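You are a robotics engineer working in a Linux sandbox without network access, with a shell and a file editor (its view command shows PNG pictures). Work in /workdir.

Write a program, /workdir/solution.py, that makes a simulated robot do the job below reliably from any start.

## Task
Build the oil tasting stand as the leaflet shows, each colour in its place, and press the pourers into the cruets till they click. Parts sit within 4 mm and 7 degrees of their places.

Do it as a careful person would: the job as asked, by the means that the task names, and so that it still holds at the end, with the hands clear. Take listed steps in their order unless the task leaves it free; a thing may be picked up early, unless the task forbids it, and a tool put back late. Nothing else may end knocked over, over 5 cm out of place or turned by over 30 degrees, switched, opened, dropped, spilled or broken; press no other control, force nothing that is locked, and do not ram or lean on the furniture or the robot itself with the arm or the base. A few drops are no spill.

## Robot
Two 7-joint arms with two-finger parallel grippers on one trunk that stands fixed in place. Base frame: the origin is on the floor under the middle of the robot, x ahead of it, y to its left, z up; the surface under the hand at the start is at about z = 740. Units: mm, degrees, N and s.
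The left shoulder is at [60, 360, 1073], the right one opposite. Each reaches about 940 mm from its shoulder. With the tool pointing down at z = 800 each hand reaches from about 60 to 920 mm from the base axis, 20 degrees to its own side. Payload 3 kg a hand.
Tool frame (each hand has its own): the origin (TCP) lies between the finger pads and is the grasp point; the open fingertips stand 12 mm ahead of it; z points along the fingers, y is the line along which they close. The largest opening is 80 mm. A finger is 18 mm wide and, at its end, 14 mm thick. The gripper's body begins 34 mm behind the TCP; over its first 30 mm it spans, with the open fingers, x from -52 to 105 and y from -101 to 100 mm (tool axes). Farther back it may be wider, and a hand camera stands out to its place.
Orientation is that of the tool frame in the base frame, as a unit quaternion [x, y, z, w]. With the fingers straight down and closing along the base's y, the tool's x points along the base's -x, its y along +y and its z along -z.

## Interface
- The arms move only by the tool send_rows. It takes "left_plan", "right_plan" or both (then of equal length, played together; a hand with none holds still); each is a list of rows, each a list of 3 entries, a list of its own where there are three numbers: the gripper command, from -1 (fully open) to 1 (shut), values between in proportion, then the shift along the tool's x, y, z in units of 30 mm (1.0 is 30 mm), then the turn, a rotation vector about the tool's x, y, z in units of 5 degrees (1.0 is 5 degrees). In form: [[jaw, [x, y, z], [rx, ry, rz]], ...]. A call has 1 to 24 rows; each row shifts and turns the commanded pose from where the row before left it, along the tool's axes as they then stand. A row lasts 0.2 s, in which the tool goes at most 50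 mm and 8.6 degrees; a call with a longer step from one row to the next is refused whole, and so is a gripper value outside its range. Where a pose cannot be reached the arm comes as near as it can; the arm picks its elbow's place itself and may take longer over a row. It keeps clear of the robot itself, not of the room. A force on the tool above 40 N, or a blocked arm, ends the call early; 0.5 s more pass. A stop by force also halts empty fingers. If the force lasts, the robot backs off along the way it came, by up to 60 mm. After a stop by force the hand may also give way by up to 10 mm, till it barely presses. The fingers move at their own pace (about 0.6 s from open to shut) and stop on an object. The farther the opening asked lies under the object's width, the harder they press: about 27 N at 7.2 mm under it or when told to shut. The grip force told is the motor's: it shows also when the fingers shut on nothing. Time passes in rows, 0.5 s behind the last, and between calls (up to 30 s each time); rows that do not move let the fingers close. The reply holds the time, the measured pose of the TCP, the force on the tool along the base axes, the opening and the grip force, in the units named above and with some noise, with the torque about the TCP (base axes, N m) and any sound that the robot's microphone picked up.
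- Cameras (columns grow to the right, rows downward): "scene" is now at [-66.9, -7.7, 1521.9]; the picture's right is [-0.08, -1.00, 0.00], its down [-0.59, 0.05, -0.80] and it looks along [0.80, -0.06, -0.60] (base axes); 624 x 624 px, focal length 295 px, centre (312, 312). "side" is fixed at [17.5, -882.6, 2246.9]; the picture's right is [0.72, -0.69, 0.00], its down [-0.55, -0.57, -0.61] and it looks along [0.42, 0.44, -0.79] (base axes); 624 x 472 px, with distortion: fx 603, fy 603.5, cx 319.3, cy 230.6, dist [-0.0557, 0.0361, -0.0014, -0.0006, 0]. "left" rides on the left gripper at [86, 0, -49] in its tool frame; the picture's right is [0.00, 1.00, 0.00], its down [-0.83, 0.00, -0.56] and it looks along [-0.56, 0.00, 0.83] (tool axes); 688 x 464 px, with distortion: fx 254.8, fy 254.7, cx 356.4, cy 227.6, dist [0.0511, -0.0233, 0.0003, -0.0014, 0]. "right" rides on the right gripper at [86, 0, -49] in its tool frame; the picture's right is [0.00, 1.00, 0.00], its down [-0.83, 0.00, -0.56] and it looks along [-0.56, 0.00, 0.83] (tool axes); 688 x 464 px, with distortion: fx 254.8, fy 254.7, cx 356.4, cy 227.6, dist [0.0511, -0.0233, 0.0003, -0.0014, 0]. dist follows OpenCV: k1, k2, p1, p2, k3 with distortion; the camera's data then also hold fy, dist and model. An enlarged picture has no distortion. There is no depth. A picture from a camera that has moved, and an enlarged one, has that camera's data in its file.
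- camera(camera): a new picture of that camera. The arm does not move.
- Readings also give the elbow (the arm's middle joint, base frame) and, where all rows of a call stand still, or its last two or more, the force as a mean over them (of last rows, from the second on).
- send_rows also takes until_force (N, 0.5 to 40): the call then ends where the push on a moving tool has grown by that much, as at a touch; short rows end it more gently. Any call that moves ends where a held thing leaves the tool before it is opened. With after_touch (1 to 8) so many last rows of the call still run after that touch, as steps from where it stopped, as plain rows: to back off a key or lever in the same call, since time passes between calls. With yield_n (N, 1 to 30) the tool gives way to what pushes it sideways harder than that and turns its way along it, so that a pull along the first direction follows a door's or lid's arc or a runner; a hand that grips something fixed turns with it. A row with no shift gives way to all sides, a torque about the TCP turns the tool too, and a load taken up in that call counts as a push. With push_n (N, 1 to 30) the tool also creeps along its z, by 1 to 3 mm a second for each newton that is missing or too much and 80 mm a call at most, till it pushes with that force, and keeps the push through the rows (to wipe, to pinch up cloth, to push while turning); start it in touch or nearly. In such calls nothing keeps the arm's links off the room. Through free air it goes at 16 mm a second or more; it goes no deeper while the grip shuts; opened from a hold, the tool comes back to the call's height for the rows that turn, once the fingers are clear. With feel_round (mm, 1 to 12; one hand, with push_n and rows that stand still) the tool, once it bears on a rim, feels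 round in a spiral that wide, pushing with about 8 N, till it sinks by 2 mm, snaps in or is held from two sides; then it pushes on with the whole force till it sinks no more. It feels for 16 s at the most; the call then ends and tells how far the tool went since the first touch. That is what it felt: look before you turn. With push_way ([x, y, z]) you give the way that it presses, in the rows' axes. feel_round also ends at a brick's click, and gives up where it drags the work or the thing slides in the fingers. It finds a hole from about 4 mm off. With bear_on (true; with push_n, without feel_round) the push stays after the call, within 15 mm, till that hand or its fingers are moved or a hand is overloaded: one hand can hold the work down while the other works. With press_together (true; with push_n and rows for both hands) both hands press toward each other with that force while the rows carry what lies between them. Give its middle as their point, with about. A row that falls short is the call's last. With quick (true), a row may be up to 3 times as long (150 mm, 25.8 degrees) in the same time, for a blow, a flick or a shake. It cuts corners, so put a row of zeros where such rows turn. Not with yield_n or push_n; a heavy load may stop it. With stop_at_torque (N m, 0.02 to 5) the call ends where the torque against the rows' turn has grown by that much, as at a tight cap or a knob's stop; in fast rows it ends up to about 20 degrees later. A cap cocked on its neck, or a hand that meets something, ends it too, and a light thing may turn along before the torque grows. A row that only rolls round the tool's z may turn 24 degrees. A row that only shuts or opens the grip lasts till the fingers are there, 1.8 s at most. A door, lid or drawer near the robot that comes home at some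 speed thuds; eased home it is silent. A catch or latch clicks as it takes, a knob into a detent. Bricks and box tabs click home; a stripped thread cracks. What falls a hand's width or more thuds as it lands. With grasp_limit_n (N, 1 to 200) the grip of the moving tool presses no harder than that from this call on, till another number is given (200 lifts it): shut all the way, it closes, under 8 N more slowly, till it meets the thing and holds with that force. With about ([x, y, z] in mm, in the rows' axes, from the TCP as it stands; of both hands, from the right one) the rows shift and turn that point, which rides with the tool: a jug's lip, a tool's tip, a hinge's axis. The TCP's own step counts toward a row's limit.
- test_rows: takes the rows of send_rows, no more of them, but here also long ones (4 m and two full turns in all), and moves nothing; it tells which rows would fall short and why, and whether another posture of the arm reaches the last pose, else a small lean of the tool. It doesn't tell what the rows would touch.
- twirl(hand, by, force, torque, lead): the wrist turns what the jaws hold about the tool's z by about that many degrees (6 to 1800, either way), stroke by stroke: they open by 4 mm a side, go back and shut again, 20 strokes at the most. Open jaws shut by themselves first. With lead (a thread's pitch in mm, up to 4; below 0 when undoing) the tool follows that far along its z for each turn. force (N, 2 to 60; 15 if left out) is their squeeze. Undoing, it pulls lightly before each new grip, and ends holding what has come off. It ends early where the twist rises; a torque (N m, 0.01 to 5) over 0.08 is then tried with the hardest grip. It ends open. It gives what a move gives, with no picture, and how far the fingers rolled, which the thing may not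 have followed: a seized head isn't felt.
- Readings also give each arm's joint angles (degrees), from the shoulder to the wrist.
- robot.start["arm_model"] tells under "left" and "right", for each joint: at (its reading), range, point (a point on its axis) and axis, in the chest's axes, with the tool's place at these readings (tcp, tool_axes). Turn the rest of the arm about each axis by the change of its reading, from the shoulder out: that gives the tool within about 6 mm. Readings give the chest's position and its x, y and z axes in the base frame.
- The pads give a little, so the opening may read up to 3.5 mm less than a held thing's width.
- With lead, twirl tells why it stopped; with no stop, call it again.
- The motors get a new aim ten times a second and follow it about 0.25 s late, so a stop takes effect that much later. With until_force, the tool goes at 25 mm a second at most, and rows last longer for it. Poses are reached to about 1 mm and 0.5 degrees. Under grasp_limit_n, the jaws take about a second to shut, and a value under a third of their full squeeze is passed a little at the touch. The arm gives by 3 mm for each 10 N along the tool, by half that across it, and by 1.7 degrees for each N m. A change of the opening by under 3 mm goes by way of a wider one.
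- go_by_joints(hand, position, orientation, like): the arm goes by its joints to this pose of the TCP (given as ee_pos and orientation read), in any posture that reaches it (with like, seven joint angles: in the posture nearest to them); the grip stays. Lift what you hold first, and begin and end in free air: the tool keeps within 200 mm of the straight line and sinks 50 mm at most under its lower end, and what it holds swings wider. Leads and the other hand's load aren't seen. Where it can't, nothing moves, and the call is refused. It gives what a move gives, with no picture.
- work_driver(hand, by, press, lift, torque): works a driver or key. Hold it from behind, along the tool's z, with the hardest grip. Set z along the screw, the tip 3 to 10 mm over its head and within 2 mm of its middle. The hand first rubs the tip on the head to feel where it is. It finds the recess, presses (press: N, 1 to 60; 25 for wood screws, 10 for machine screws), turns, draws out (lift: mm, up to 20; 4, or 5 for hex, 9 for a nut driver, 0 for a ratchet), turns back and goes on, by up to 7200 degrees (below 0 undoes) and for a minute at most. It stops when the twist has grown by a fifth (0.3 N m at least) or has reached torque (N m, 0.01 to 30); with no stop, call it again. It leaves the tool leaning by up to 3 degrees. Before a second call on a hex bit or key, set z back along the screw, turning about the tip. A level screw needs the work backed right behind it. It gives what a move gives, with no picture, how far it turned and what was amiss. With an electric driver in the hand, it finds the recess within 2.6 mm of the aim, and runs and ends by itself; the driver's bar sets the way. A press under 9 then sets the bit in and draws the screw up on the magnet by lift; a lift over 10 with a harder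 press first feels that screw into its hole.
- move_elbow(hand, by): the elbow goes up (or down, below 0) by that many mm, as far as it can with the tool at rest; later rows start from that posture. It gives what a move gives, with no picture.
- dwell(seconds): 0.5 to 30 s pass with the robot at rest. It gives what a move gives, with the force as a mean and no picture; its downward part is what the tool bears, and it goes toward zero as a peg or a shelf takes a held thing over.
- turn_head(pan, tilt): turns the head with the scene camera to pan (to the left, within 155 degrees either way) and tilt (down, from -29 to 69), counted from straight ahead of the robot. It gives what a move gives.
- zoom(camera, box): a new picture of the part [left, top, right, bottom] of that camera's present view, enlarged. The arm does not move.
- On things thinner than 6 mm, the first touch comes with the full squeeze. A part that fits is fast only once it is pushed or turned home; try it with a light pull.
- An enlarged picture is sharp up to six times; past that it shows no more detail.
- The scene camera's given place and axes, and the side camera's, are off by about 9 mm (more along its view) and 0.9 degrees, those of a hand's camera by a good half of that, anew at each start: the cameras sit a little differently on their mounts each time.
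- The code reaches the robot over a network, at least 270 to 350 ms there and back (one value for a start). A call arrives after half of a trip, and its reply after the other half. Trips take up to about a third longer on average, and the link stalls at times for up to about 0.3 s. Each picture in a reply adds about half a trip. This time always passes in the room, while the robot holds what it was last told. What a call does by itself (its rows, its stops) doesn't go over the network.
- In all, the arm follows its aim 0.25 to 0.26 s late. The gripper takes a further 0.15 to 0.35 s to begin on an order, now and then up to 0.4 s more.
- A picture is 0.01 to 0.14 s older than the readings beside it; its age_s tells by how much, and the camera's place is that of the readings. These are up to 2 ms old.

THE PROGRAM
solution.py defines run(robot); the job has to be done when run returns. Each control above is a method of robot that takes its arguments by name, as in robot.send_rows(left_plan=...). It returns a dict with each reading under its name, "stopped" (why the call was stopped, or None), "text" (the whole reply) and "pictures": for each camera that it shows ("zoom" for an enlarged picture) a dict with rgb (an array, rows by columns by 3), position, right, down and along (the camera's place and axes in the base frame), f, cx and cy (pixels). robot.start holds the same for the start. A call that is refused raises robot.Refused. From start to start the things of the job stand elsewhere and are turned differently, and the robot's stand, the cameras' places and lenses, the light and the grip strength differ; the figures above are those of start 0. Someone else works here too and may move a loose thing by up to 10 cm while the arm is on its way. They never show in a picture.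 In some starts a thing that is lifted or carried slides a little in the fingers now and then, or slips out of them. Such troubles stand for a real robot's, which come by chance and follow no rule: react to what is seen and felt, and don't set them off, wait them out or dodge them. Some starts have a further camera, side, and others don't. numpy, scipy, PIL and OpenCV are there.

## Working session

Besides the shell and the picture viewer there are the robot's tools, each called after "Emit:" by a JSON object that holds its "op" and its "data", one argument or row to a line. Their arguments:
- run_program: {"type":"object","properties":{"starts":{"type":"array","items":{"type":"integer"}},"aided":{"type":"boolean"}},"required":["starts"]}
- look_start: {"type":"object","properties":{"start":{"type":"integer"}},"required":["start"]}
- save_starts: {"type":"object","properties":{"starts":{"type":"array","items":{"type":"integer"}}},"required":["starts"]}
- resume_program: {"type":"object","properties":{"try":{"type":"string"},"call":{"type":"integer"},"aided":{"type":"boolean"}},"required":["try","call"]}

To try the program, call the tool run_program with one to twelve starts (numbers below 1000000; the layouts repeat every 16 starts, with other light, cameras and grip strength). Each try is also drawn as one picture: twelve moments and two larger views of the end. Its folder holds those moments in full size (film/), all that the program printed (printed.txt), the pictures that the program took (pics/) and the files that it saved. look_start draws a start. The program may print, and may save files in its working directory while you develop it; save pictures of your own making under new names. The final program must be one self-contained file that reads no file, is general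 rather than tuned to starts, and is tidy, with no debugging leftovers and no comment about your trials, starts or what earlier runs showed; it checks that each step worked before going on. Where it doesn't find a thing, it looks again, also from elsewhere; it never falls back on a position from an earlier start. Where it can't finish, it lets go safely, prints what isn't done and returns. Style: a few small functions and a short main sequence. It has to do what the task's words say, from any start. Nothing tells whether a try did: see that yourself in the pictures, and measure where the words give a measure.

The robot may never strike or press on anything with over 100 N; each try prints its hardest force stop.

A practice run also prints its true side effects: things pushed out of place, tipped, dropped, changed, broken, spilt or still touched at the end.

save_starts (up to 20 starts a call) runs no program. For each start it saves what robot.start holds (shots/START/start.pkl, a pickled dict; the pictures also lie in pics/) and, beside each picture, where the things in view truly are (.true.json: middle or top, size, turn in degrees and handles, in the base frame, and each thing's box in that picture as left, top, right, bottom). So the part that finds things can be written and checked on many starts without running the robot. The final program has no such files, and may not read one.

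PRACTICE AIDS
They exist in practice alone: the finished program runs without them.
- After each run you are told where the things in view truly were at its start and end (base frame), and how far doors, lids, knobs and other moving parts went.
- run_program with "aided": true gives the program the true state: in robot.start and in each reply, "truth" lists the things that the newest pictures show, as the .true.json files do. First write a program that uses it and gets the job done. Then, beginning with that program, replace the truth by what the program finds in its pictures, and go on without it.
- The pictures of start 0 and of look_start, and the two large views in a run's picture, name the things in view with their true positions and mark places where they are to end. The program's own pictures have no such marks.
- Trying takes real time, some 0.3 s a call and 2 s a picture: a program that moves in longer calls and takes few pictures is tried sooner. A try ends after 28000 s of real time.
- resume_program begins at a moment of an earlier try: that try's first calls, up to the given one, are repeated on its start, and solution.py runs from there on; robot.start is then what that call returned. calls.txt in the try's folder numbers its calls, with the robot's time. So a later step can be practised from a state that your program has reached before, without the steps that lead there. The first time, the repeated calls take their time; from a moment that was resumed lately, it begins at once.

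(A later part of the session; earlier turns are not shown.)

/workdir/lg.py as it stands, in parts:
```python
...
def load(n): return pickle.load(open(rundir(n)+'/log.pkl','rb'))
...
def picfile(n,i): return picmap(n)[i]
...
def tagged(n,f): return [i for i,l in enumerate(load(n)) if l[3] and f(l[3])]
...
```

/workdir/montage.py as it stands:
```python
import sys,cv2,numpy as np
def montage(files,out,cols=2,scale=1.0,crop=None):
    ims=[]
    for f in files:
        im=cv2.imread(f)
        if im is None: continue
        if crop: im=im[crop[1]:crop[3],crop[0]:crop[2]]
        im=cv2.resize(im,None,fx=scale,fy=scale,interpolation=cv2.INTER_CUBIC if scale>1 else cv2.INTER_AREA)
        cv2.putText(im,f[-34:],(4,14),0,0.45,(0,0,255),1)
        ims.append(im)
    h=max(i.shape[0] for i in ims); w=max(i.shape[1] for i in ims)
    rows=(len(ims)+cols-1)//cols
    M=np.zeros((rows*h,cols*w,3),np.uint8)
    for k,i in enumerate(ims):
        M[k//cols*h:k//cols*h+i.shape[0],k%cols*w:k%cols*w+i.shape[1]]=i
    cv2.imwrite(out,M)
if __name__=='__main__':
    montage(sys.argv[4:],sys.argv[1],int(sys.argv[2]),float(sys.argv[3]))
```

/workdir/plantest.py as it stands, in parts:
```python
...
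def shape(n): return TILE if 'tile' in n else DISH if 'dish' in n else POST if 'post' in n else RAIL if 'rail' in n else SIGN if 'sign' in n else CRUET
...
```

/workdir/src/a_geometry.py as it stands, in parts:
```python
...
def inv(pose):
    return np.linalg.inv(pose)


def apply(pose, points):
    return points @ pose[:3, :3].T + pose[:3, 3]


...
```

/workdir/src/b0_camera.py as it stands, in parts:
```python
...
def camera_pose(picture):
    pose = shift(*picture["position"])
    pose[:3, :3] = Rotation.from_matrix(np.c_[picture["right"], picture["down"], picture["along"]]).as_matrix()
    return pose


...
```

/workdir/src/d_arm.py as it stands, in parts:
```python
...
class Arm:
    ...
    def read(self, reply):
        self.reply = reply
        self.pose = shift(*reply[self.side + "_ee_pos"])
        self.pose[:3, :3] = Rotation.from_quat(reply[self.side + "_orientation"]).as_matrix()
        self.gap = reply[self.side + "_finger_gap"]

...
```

Emit:
{"op": "run_program", "data": {
  "starts": [1,18,3,21,7,41,12,46],
  "aided": true
}}

```text
start 1: the program ran to its end; ended at 84 s after 49 calls; force stops 0; side effects: none; picture: runs/009_start1/film.png
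truly, at the start (base frame, mm): oak post middle [850.0, 166.0, 782.0], turned -103.0 degrees; oak post middle [878.0, -246.0, 782.0], turned -80.0 degrees; cruet rail middle [884.0, -43.0, 757.0], turned -90.0 degrees; lemon oil cruet middle [845.0, 260.0, 797.0], turned -126.0 degrees; dipping dish middle [725.0, -288.0, 755.0], turned -111.0 degrees; lemon tile middle [740.0, -465.0, 765.0], turned -90.0 degrees; basil oil cruet middle [678.0, 304.0, 797.0], turned -60.0 degrees; dipping dish middle [622.0, -293.0, 755.0], turned -72.0 degrees; basil tile middle [640.0, -465.0, 765.0], turned -90.0 degrees; chilli oil cruet middle [833.0, 365.0, 797.0], turned -77.0 degrees; dipping dish middle [727.0, -380.0, 755.0], turned -89.0 degrees; chilli tile middle [790.0, -465.0, 765.0], turned -90.0 degrees; garlic oil cruet middle [712.0, 412.0, 797.0], turned -67.0 degrees; dipping dish middle [639.0, -378.0, 755.0], turned -104.0 degrees; garlic tile middle [690.0, -465.0, 765.0], turned -90.0 degrees; tasting sign middle [865.0, -385.0, 855.0], turned -90.0 degrees
truly, at the end (base frame, mm): oak post middle [850.0, 166.0, 782.0], turned -103.0 degrees; oak post middle [878.0, -246.0, 782.0], turned -80.0 degrees; cruet rail middle [884.0, -43.0, 757.0], turned -90.0 degrees; lemon oil cruet middle [845.0, 260.0, 797.0], turned -126.0 degrees; dipping dish middle [725.0, -288.0, 755.0], turned -111.0 degrees; lemon tile middle [740.0, -465.0, 765.0], turned -90.0 degrees; basil oil cruet middle [678.0, 304.0, 797.0], turned -60.0 degrees; dipping dish middle [622.0, -293.0, 755.0], turned -72.0 degrees; basil tile middle [640.0, -465.0, 765.0], turned -90.0 degrees; chilli oil cruet middle [833.0, 365.0, 797.0], turned -77.0 degrees; dipping dish middle [727.0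, -380.0, 755.0], turned -89.0 degrees; chilli tile middle [790.0, -465.0, 765.0], turned -90.0 degrees; garlic oil cruet middle [712.0, 412.0, 797.0], turned -67.0 degrees; dipping dish middle [639.0, -378.0, 755.0], turned -104.0 degrees; garlic tile middle [690.0, -465.0, 765.0], turned -90.0 degrees; tasting sign middle [865.0, -385.0, 855.0], turned -90.0 degrees
calls 50 robot time 83.8 cpu 0

start 18: the program ran to its end; ended at 70 s after 42 calls; force stops 0; side effects: none; picture: runs/009_start18/film.png
truly, at the start (base frame, mm): oak post middle [829.0, 190.0, 782.0], turned -76.0 degrees; oak post middle [831.0, -287.0, 782.0], turned -115.0 degrees; cruet rail middle [886.0, -80.0, 757.0], turned -92.0 degrees; lemon oil cruet middle [940.0, 288.0, 797.0], turned -96.0 degrees; dipping dish middle [741.0, -303.0, 755.0], turned -107.0 degrees; lemon tile middle [740.0, -465.0, 765.0], turned -90.0 degrees; basil oil cruet middle [821.0, 281.0, 797.0], turned -76.0 degrees; dipping dish middle [655.0, -304.0, 755.0], turned -120.0 degrees; basil tile middle [640.0, -465.0, 765.0], turned -90.0 degrees; chilli oil cruet middle [838.0, 389.0, 797.0], turned -118.0 degrees; dipping dish middle [801.0, -382.0, 755.0], turned -75.0 degrees; chilli tile middle [790.0, -465.0, 765.0], turned -90.0 degrees; garlic oil cruet middle [628.0, 255.0, 797.0], turned -102.0 degrees; dipping dish middle [608.0, -385.0, 755.0], turned -86.0 degrees; garlic tile middle [690.0, -465.0, 765.0], turned -90.0 degrees; tasting sign middle [865.0, -385.0, 855.0], turned -90.0 degrees
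truly, at the end (base frame, mm): oak post middle [829.0, 190.0, 782.0], turned -76.0 degrees; oak post middle [831.0, -287.0, 782.0], turned -115.0 degrees; cruet rail middle [886.0, -80.0, 757.0], turned -92.0 degrees; lemon oil cruet middle [940.0, 288.0, 797.0], turned -96.0 degrees; dipping dish middle [741.0, -303.0, 755.0], turned -107.0 degrees; lemon tile middle [740.0, -465.0, 765.0], turned -90.0 degrees; basil oil cruet middle [821.0, 281.0, 797.0], turned -76.0 degrees; dipping dish middle [655.0, -304.0, 755.0], turned -120.0 degrees; basil tile middle [640.0, -465.0, 765.0], turned -90.0 degrees; chilli oil cruet middle [838.0, 389.0, 797.0], turned -118.0 degrees; dipping dish middle [801.0, -382.0, 755.0], turned -75.0 degrees; chilli tile middle [790.0, -465.0, 765.0], turned -90.0 degrees; garlic oil cruet middle [628.0, 255.0, 797.0], turned -102.0 degrees; dipping dish middle [608.0, -385.0, 755.0], turned -86.0 degrees; garlic tile middle [690.0, -465.0, 765.0], turned -90.0 degrees; tasting sign middle [865.0, -385.0, 855.0], turned -90.0 degrees
calls 43 robot time 69.7 cpu 0

start 3: the program ran to its end; ended at 52 s after 28 calls; force stops 0; side effects: none; picture: runs/009_start3/film.png
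truly, at the start (base frame, mm): oak post middle [836.0, 214.0, 782.0], turned -115.0 degrees; oak post middle [893.0, -275.0, 782.0], turned -108.0 degrees; cruet rail middle [892.0, -49.0, 757.0], turned -89.0 degrees; lemon oil cruet middle [921.0, 269.0, 797.0], turned -117.0 degrees; dipping dish middle [750.0, -303.0, 755.0], turned -61.0 degrees; lemon tile middle [740.0, -465.0, 765.0], turned -90.0 degrees; basil oil cruet middle [756.0, 285.0, 797.0], turned -103.0 degrees; dipping dish middle [662.0, -292.0, 755.0], turned -119.0 degrees; basil tile middle [640.0, -465.0, 765.0], turned -90.0 degrees; chilli oil cruet middle [833.0, 324.0, 797.0], turned -104.0 degrees; dipping dish middle [733.0, -397.0, 755.0], turned -112.0 degrees; chilli tile middle [790.0, -465.0, 765.0], turned -90.0 degrees; garlic oil cruet middle [674.0, 301.0, 797.0], turned -129.0 degrees; dipping dish middle [574.0, -385.0, 755.0], turned -119.0 degrees; garlic tile middle [690.0, -465.0, 765.0], turned -90.0 degrees; tasting sign middle [865.0, -385.0, 855.0], turned -90.0 degrees
truly, at the end (base frame, mm): oak post middle [836.0, 214.0, 782.0], turned -115.0 degrees; oak post middle [893.0, -275.0, 782.0], turned -108.0 degrees; cruet rail middle [892.0, -49.0, 757.0], turned -89.0 degrees; lemon oil cruet middle [921.0, 269.0, 797.0], turned -117.0 degrees; dipping dish middle [750.0, -303.0, 755.0], turned -61.0 degrees; lemon tile middle [740.0, -465.0, 765.0], turned -90.0 degrees; basil oil cruet middle [756.0, 285.0, 797.0], turned -103.0 degrees; dipping dish middle [662.0, -292.0, 755.0], turned -119.0 degrees; basil tile middle [640.0, -465.0, 765.0], turned -90.0 degrees; chilli oil cruet middle [833.0, 324.0, 797.0], turned -104.0 degrees; dipping dish middle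 [733.0, -397.0, 755.0], turned -112.0 degrees; chilli tile middle [790.0, -465.0, 765.0], turned -90.0 degrees; garlic oil cruet middle [674.0, 301.0, 797.0], turned -129.0 degrees; dipping dish middle [574.0, -385.0, 755.0], turned -119.0 degrees; garlic tile middle [690.0, -465.0, 765.0], turned -90.0 degrees; tasting sign middle [865.0, -385.0, 855.0], turned -90.0 degrees
calls 29 robot time 51.8 cpu 0

start 21: the program ran to its end; ended at 71 s after 40 calls; force stops 0; side effects: none; picture: runs/009_start21/film.png
truly, at the start (base frame, mm): oak post middle [830.0, 179.0, 782.0], turned -76.0 degrees; oak post middle [860.0, -269.0, 782.0], turned -102.0 degrees; cruet rail middle [867.0, -64.0, 757.0], turned -90.0 degrees; lemon oil cruet middle [926.0, 230.0, 797.0], turned -99.0 degrees; dipping dish middle [797.0, -299.0, 755.0], turned -113.0 degrees; lemon tile middle [740.0, -465.0, 765.0], turned -90.0 degrees; basil oil cruet middle [856.0, 247.0, 797.0], turned -115.0 degrees; dipping dish middle [656.0, -272.0, 755.0], turned -88.0 degrees; basil tile middle [640.0, -465.0, 765.0], turned -90.0 degrees; chilli oil cruet middle [777.0, 250.0, 797.0], turned -68.0 degrees; dipping dish middle [721.0, -378.0, 755.0], turned -106.0 degrees; chilli tile middle [790.0, -465.0, 765.0], turned -90.0 degrees; garlic oil cruet middle [703.0, 367.0, 797.0], turned -79.0 degrees; dipping dish middle [617.0, -367.0, 755.0], turned -59.0 degrees; garlic tile middle [690.0, -465.0, 765.0], turned -90.0 degrees; tasting sign middle [865.0, -385.0, 855.0], turned -90.0 degrees
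truly, at the end (base frame, mm): oak post middle [830.0, 179.0, 782.0], turned -76.0 degrees; oak post middle [860.0, -269.0, 782.0], turned -102.0 degrees; cruet rail middle [867.0, -64.0, 757.0], turned -90.0 degrees; lemon oil cruet middle [926.0, 230.0, 797.0], turned -99.0 degrees; dipping dish middle [797.0, -299.0, 755.0], turned -113.0 degrees; lemon tile middle [740.0, -465.0, 765.0], turned -90.0 degrees; basil oil cruet middle [856.0, 247.0, 797.0], turned -115.0 degrees; dipping dish middle [656.0, -272.0, 755.0], turned -88.0 degrees; basil tile middle [640.0, -465.0, 765.0], turned -90.0 degrees; chilli oil cruet middle [777.0, 250.0, 797.0], turned -68.0 degrees; dipping dish middle [721.0, -378.0, 755.0], turned -106.0 degrees; chilli tile middle [790.0, -465.0, 765.0], turned -90.0 degrees; garlic oil cruet middle [703.0, 367.0, 797.0], turned -79.0 degrees; dipping dish middle [617.0, -367.0, 755.0], turned -59.0 degrees; garlic tile middle [690.0, -465.0, 765.0], turned -90.0 degrees; tasting sign middle [865.0, -385.0, 855.0], turned -90.0 degrees
calls 41 robot time 71.2 cpu 0

start 7: the program ran to its end; ended at 70 s after 40 calls; force stops 0; side effects: none; picture: runs/009_start7/film.png
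truly, at the start (base frame, mm): oak post middle [829.0, 180.0, 782.0], turned -66.0 degrees; oak post middle [826.0, -346.0, 782.0], turned -126.0 degrees; cruet rail middle [884.0, -73.0, 757.0], turned -90.0 degrees; lemon oil cruet middle [830.0, 262.0, 797.0], turned -78.0 degrees; dipping dish middle [723.0, -306.0, 755.0], turned -90.0 degrees; lemon tile middle [740.0, -465.0, 765.0], turned -90.0 degrees; basil oil cruet middle [725.0, 276.0, 797.0], turned -128.0 degrees; dipping dish middle [642.0, -279.0, 755.0], turned -83.0 degrees; basil tile middle [640.0, -465.0, 765.0], turned -90.0 degrees; chilli oil cruet middle [916.0, 376.0, 797.0], turned -92.0 degrees; dipping dish middle [737.0, -386.0, 755.0], turned -111.0 degrees; chilli tile middle [790.0, -465.0, 765.0], turned -90.0 degrees; garlic oil cruet middle [844.0, 360.0, 797.0], turned -69.0 degrees; dipping dish middle [566.0, -369.0, 755.0], turned -92.0 degrees; garlic tile middle [690.0, -465.0, 765.0], turned -90.0 degrees; tasting sign middle [865.0, -385.0, 855.0], turned -90.0 degrees
truly, at the end (base frame, mm): oak post middle [829.0, 180.0, 782.0], turned -66.0 degrees; oak post middle [826.0, -346.0, 782.0], turned -126.0 degrees; cruet rail middle [884.0, -73.0, 757.0], turned -90.0 degrees; lemon oil cruet middle [830.0, 262.0, 797.0], turned -78.0 degrees; dipping dish middle [723.0, -306.0, 755.0], turned -90.0 degrees; lemon tile middle [740.0, -465.0, 765.0], turned -90.0 degrees; basil oil cruet middle [725.0, 276.0, 797.0], turned -128.0 degrees; dipping dish middle [642.0, -279.0, 755.0], turned -83.0 degrees; basil tile middle [640.0, -465.0, 765.0], turned -90.0 degrees; chilli oil cruet middle [916.0, 376.0, 797.0], turned -92.0 degrees; dipping dish middle [737.0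, -386.0, 755.0], turned -111.0 degrees; chilli tile middle [790.0, -465.0, 765.0], turned -90.0 degrees; garlic oil cruet middle [844.0, 360.0, 797.0], turned -69.0 degrees; dipping dish middle [566.0, -369.0, 755.0], turned -92.0 degrees; garlic tile middle [690.0, -465.0, 765.0], turned -90.0 degrees; tasting sign middle [865.0, -385.0, 855.0], turned -90.0 degrees
calls 41 robot time 69.7 cpu 0

start 41: the program ran to its end; ended at 80 s after 48 calls; force stops 0; side effects: none; picture: runs/009_start41/film.png
truly, at the start (base frame, mm): oak post middle [822.0, 173.0, 782.0], turned -70.0 degrees; oak post middle [876.0, -281.0, 782.0], turned -64.0 degrees; cruet rail middle [878.0, -64.0, 757.0], turned -89.0 degrees; lemon oil cruet middle [943.0, 203.0, 797.0], turned -68.0 degrees; dipping dish middle [578.0, -161.0, 755.0], turned -73.0 degrees; lemon tile middle [740.0, -465.0, 765.0], turned -90.0 degrees; basil oil cruet middle [682.0, 281.0, 797.0], turned -108.0 degrees; dipping dish middle [580.0, -250.0, 755.0], turned -92.0 degrees; basil tile middle [640.0, -465.0, 765.0], turned -90.0 degrees; chilli oil cruet middle [870.0, 263.0, 797.0], turned -73.0 degrees; dipping dish middle [811.0, -373.0, 755.0], turned -93.0 degrees; chilli tile middle [790.0, -465.0, 765.0], turned -90.0 degrees; garlic oil cruet middle [700.0, 362.0, 797.0], turned -65.0 degrees; dipping dish middle [615.0, -347.0, 755.0], turned -52.0 degrees; garlic tile middle [690.0, -465.0, 765.0], turned -90.0 degrees; tasting sign middle [865.0, -385.0, 855.0], turned -90.0 degrees
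truly, at the end (base frame, mm): oak post middle [822.0, 173.0, 782.0], turned -70.0 degrees; oak post middle [876.0, -281.0, 782.0], turned -64.0 degrees; cruet rail middle [878.0, -64.0, 757.0], turned -89.0 degrees; lemon oil cruet middle [943.0, 203.0, 797.0], turned -68.0 degrees; dipping dish middle [578.0, -161.0, 755.0], turned -73.0 degrees; lemon tile middle [740.0, -465.0, 765.0], turned -90.0 degrees; basil oil cruet middle [682.0, 281.0, 797.0], turned -108.0 degrees; dipping dish middle [580.0, -250.0, 755.0], turned -92.0 degrees; basil tile middle [640.0, -465.0, 765.0], turned -90.0 degrees; chilli oil cruet middle [870.0, 263.0, 797.0], turned -73.0 degrees; dipping dish middle [811.0, -373.0, 755.0], turned -93.0 degrees; chilli tile middle [790.0, -465.0, 765.0], turned -90.0 degrees; garlic oil cruet middle [700.0, 362.0, 797.0], turned -65.0 degrees; dipping dish middle [615.0, -347.0, 755.0], turned -52.0 degrees; garlic tile middle [690.0, -465.0, 765.0], turned -90.0 degrees; tasting sign middle [865.0, -385.0, 855.0], turned -90.0 degrees
calls 49 robot time 79.8 cpu 0

start 12: the program ran to its end; ended at 80 s after 44 calls; force stops 0; side effects: none; picture: runs/009_start12/film.png
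truly, at the start (base frame, mm): oak post middle [728.0, 256.0, 782.0], turned -125.0 degrees; oak post middle [902.0, -252.0, 782.0], turned -52.0 degrees; cruet rail middle [874.0, -40.0, 757.0], turned -94.0 degrees; lemon oil cruet middle [929.0, 293.0, 797.0], turned -98.0 degrees; dipping dish middle [781.0, -278.0, 755.0], turned -77.0 degrees; lemon tile middle [740.0, -465.0, 765.0], turned -90.0 degrees; basil oil cruet middle [828.0, 290.0, 797.0], turned -115.0 degrees; dipping dish middle [642.0, -284.0, 755.0], turned -71.0 degrees; basil tile middle [640.0, -465.0, 765.0], turned -90.0 degrees; chilli oil cruet middle [907.0, 368.0, 797.0], turned -78.0 degrees; dipping dish middle [789.0, -357.0, 755.0], turned -93.0 degrees; chilli tile middle [790.0, -465.0, 765.0], turned -90.0 degrees; garlic oil cruet middle [637.0, 306.0, 797.0], turned -62.0 degrees; dipping dish middle [679.0, -355.0, 755.0], turned -88.0 degrees; garlic tile middle [690.0, -465.0, 765.0], turned -90.0 degrees; tasting sign middle [865.0, -385.0, 855.0], turned -90.0 degrees
truly, at the end (base frame, mm): oak post middle [728.0, 256.0, 782.0], turned -125.0 degrees; oak post middle [902.0, -252.0, 782.0], turned -52.0 degrees; cruet rail middle [874.0, -40.0, 757.0], turned -94.0 degrees; lemon oil cruet middle [929.0, 293.0, 797.0], turned -98.0 degrees; dipping dish middle [781.0, -278.0, 755.0], turned -77.0 degrees; lemon tile middle [740.0, -465.0, 765.0], turned -90.0 degrees; basil oil cruet middle [828.0, 290.0, 797.0], turned -115.0 degrees; dipping dish middle [642.0, -284.0, 755.0], turned -71.0 degrees; basil tile middle [640.0, -465.0, 765.0], turned -90.0 degrees; chilli oil cruet middle [907.0, 368.0, 797.0], turned -78.0 degrees; dipping dish middle [789.0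, -357.0, 755.0], turned -93.0 degrees; chilli tile middle [790.0, -465.0, 765.0], turned -90.0 degrees; garlic oil cruet middle [637.0, 306.0, 797.0], turned -62.0 degrees; dipping dish middle [679.0, -355.0, 755.0], turned -88.0 degrees; garlic tile middle [690.0, -465.0, 765.0], turned -90.0 degrees; tasting sign middle [865.0, -385.0, 855.0], turned -90.0 degrees
calls 45 robot time 79.3 cpu 0

start 46: the program ran to its end; ended at 65 s after 36 calls; force stops 0; side effects: none; picture: runs/009_start46/film.png
truly, at the start (base frame, mm): oak post middle [840.0, 202.0, 782.0], turned -89.0 degrees; oak post middle [820.0, -355.0, 782.0], turned -93.0 degrees; cruet rail middle [872.0, -62.0, 757.0], turned -89.0 degrees; lemon oil cruet middle [929.0, 295.0, 797.0], turned -62.0 degrees; dipping dish middle [743.0, -290.0, 755.0], turned -108.0 degrees; lemon tile middle [740.0, -465.0, 765.0], turned -90.0 degrees; basil oil cruet middle [754.0, 259.0, 797.0], turned -53.0 degrees; dipping dish middle [601.0, -292.0, 755.0], turned -89.0 degrees; basil tile middle [640.0, -465.0, 765.0], turned -90.0 degrees; chilli oil cruet middle [896.0, 387.0, 797.0], turned -76.0 degrees; dipping dish middle [731.0, -366.0, 755.0], turned -107.0 degrees; chilli tile middle [790.0, -465.0, 765.0], turned -90.0 degrees; garlic oil cruet middle [717.0, 338.0, 797.0], turned -104.0 degrees; dipping dish middle [597.0, -385.0, 755.0], turned -58.0 degrees; garlic tile middle [690.0, -465.0, 765.0], turned -90.0 degrees; tasting sign middle [865.0, -385.0, 855.0], turned -90.0 degrees
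truly, at the end (base frame, mm): oak post middle [840.0, 202.0, 782.0], turned -89.0 degrees; oak post middle [820.0, -355.0, 782.0], turned -93.0 degrees; cruet rail middle [872.0, -62.0, 757.0], turned -89.0 degrees; lemon oil cruet middle [929.0, 295.0, 797.0], turned -62.0 degrees; dipping dish middle [743.0, -290.0, 755.0], turned -108.0 degrees; lemon tile middle [740.0, -465.0, 765.0], turned -90.0 degrees; basil oil cruet middle [754.0, 259.0, 797.0], turned -53.0 degrees; dipping dish middle [601.0, -292.0, 755.0], turned -89.0 degrees; basil tile middle [640.0, -465.0, 765.0], turned -90.0 degrees; chilli oil cruet middle [896.0, 387.0, 797.0], turned -76.0 degrees; dipping dish middle [731.0, -366.0, 755.0], turned -107.0 degrees; chilli tile middle [790.0, -465.0, 765.0], turned -90.0 degrees; garlic oil cruet middle [717.0, 338.0, 797.0], turned -104.0 degrees; dipping dish middle [597.0, -385.0, 755.0], turned -58.0 degrees; garlic tile middle [690.0, -465.0, 765.0], turned -90.0 degrees; tasting sign middle [865.0, -385.0, 855.0], turned -90.0 degrees
calls 37 robot time 64.6 cpu 0
```

```bash
cd /workdir; ls -ld --time-style=full-iso runs/009*/printed.txt | cut -c40-; rm v/a.png; python3 lg.py "montage([picfile((9,s),i) for s in (1,18,3,21,7,41,12,46) for i in tagged((9,s),lambda t:t['tag']=='survey')[:1]],'v/a.png',4,.75)"
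```

```text
19:05:30.431582441 +0000 runs/009_start1/printed.txt
19:05:27.767637913 +0000 runs/009_start12/printed.txt
19:05:24.739637802 +0000 runs/009_start18/printed.txt
19:05:51.714012703 +0000 runs/009_start21/printed.txt
19:05:32.709156955 +0000 runs/009_start3/printed.txt
19:05:54.127747139 +0000 runs/009_start41/printed.txt
19:05:40.308130412 +0000 runs/009_start46/printed.txt
19:05:22.219601351 +0000 runs/009_start7/printed.txt
```

View /workdir/v/a.png

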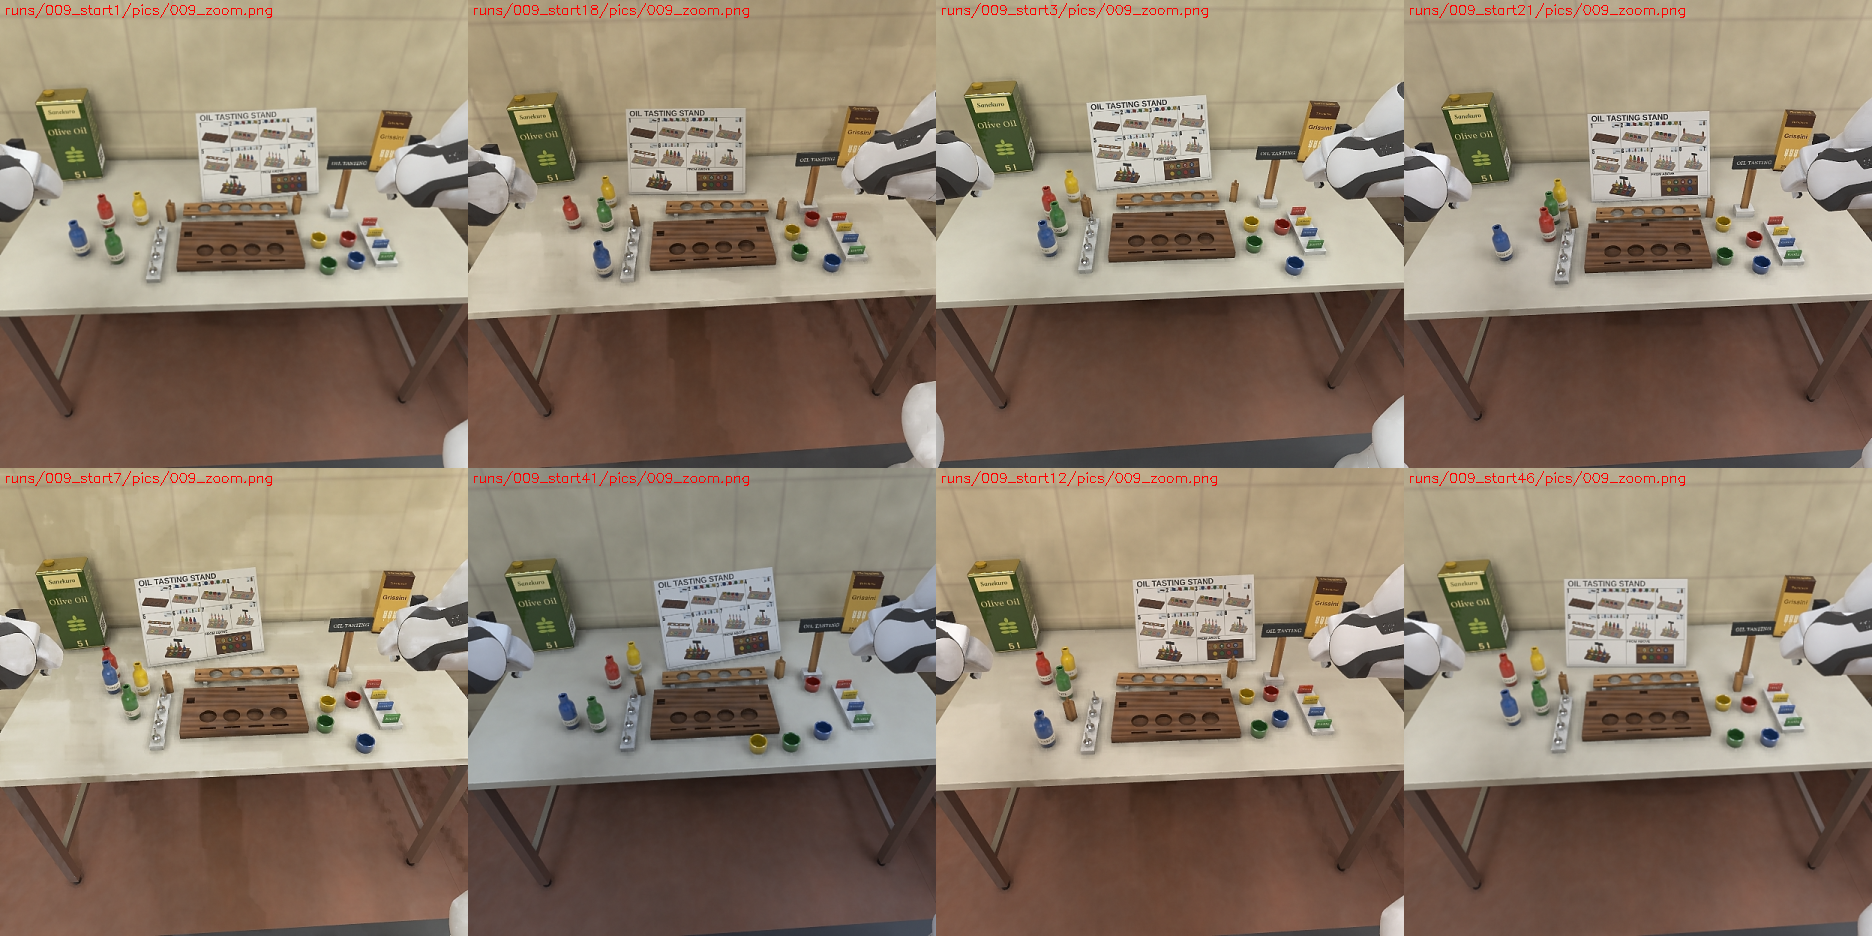

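```bash
cd /workdir && cat > dev/offline.py <<'E'
import sys; sys.path.insert(0,'/workdir')
from lg import *
def source(*names): return ''.join(open(f'/workdir/src/{n}.py').read() for n in names)
def picture(n,i):
    p=dict(next(iter(load(n)[i][2]['pictures'].values()))); p['rgb']=cv2.imread(picfile(n,i))[:,:,::-1].copy(); return p
STARTS9=[(9,s) for s in (1,18,3,21,7,41,12,46)]
E
cat > dev/colstats.py <<'E'
from offline import *
exec(source('a_geometry','b0_camera'))
C={}
for n in STARTS9:
    L=load(n)
    for i in tagged(n,lambda t:t['tag'] in('over','board','survey')):
        p=picture(n,i); im=cv2.GaussianBlur(p['rgb'].astype(np.float32),(0,0),1); P=inv(camera_pose(p))
        if L[i][1]['camera']=='scene': continue
        def px(X):
            q=apply(P,np.array(X,float)); uv=(q[:,:2]/q[:,2:]*p['f']+[p['cx'],p['cy']]).astype(int); ok=(uv>=0).all(1)&(uv[:,0]<im.shape[1])&(uv[:,1]<350)&(q[:,2]>0); return im[uv[ok,1],uv[ok,0]]
        v=im.reshape(-1,3); g=v[v.min(1)>.65*v.max(1)]; w=np.median(g[g.sum(1)>np.median(g.sum(1))],0)
        if n==(9,1) or n==(9,41): print(n,L[i][1]['camera'],w)
        def add(k,v): C.setdefault(k,[]).extend((v/w).tolist())
        add('board',px([(x,y,764) for x in(730,750,775) for y in range(-170,80,20)]))
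        add('table',px([(x,y,740) for x in(520,550,835) for y in range(-130,80,20)]))
        for t in L[i][2]['truth']:
            k=t['name']; c=np.array(t['centre'])
            if 'oil' in k: add(k.split()[0],px([c+[0,y,z] for z in(0,10,20,30) for y in(-8,0,8)]))
            if 'tile' in k: add(k.split()[0]+' tile',px([c+[0,y,z] for y in(-10,10) for z in(-5,10)]))
            if 'post' in k: add('post',px([c+[0,0,z] for z in(-15,0,15)]))
            if 'rail' in k: add('rail',px([c+[x,y,5] for x in(-15,0,15) for y in (-68,0,68,140,-140)]))
            if 'sign' in k: add('signpost',px([c+[0,0,z] for z in(-50,0,30)])); add('plate',px([c+[0,y,z] for z in(75,103) for y in(-40,0,40)]))
for k,v in C.items():
    if not v: continue
    h=cv2.cvtColor(np.array(v,np.float32)[None],cv2.COLOR_RGB2HSV)[0]; h[:,0]=(h[:,0]+60)%360-60; h[:,1:]*=100
    print(f'{k:12s}',len(v),*[np.percentile(h[:,j],[5,20,50,80,95]).round().astype(int) for j in range(3)])
E
cd dev && cd .. && PYTHONPATH=dev python3 dev/colstats.py
```

```text
Traceback (most recent call last):
  File "/workdir/dev/colstats.py", line 1, in <module>
    from offline import *
  File "/workdir/dev/offline.py", line 2, in <module>
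    from lg import *
  File "/workdir/lg.py", line 1, in <module>
    import functools,pickle,sys,glob,cv2,numpy as np
ModuleNotFoundError: No module named 'cv2'
```

```bash
cd /workdir && python3 dev/colstats.py
```

```text
(9, 1) left [179.6 171.9 155.9]
(9, 1) left [190.7 183.1 165.8]
(9, 1) left [194.8 186.3 169. ]
(9, 1) left [202.7 193.5 172.3]
(9, 1) right [191.4 185.9 171. ]
(9, 1) right [188.1 183.9 170.5]
(9, 1) right [195.6 191.1 178.1]
(9, 1) right [200.3 195.6 182.5]
(9, 41) left [147. 142. 135.]
(9, 41) left [153.6 148.9 140.6]
(9, 41) left [160.4 155.1 148.2]
(9, 41) left [156.5 151.4 141.6]
(9, 41) right [172.7 163.4 155. ]
(9, 41) right [172.8 163.9 155.6]
(9, 41) right [193.  183.5 174.1]
(9, 41) right [195.4 186.1 177. ]
board        2471 [15 18 20 22 23] [24 29 34 39 43] [49 53 58 62 66]
table        1500 [  0  22  39 215 235] [ 1  1  3  6 39] [ 48  67  85 111 122]
post         177 [27 28 29 30 31] [44 47 50 54 56] [49 55 63 72 77]
rail         629 [27 28 29 30 30] [41 45 47 49 51] [65 71 78 84 88]
lemon        123 [45 46 48 49 50] [55 67 75 81 84] [ 83  90  96 104 108]
lemon tile   64 [ 37  44  45  47 195] [ 7 25 35 47 57] [ 75  82  92 102 105]
basil        170 [105 115 120 135 176] [17 27 33 41 48] [40 50 57 62 71]
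basil tile   55 [124 136 168 192 216] [ 6  8 12 19 25] [ 49  58  71  99 109]
chilli       117 [3 4 5 6 9] [45 58 66 74 77] [71 77 81 87 91]
chilli tile  61 [-13  -2   0   4 255] [ 6 18 34 43 59] [63 71 79 85 95]
garlic       167 [117 221 223 224 225] [28 38 49 55 62] [50 57 71 81 93]
garlic tile  64 [220 222 223 225 226] [10 18 28 35 41] [ 63  74  89  95 104]
signpost     24 [28 28 29 30 30] [47 49 51 52 53] [57 61 68 72 73]
plate        24 [ 48 193 207 211 221] [ 3  5  8 10 11] [24 25 25 30 89]
```

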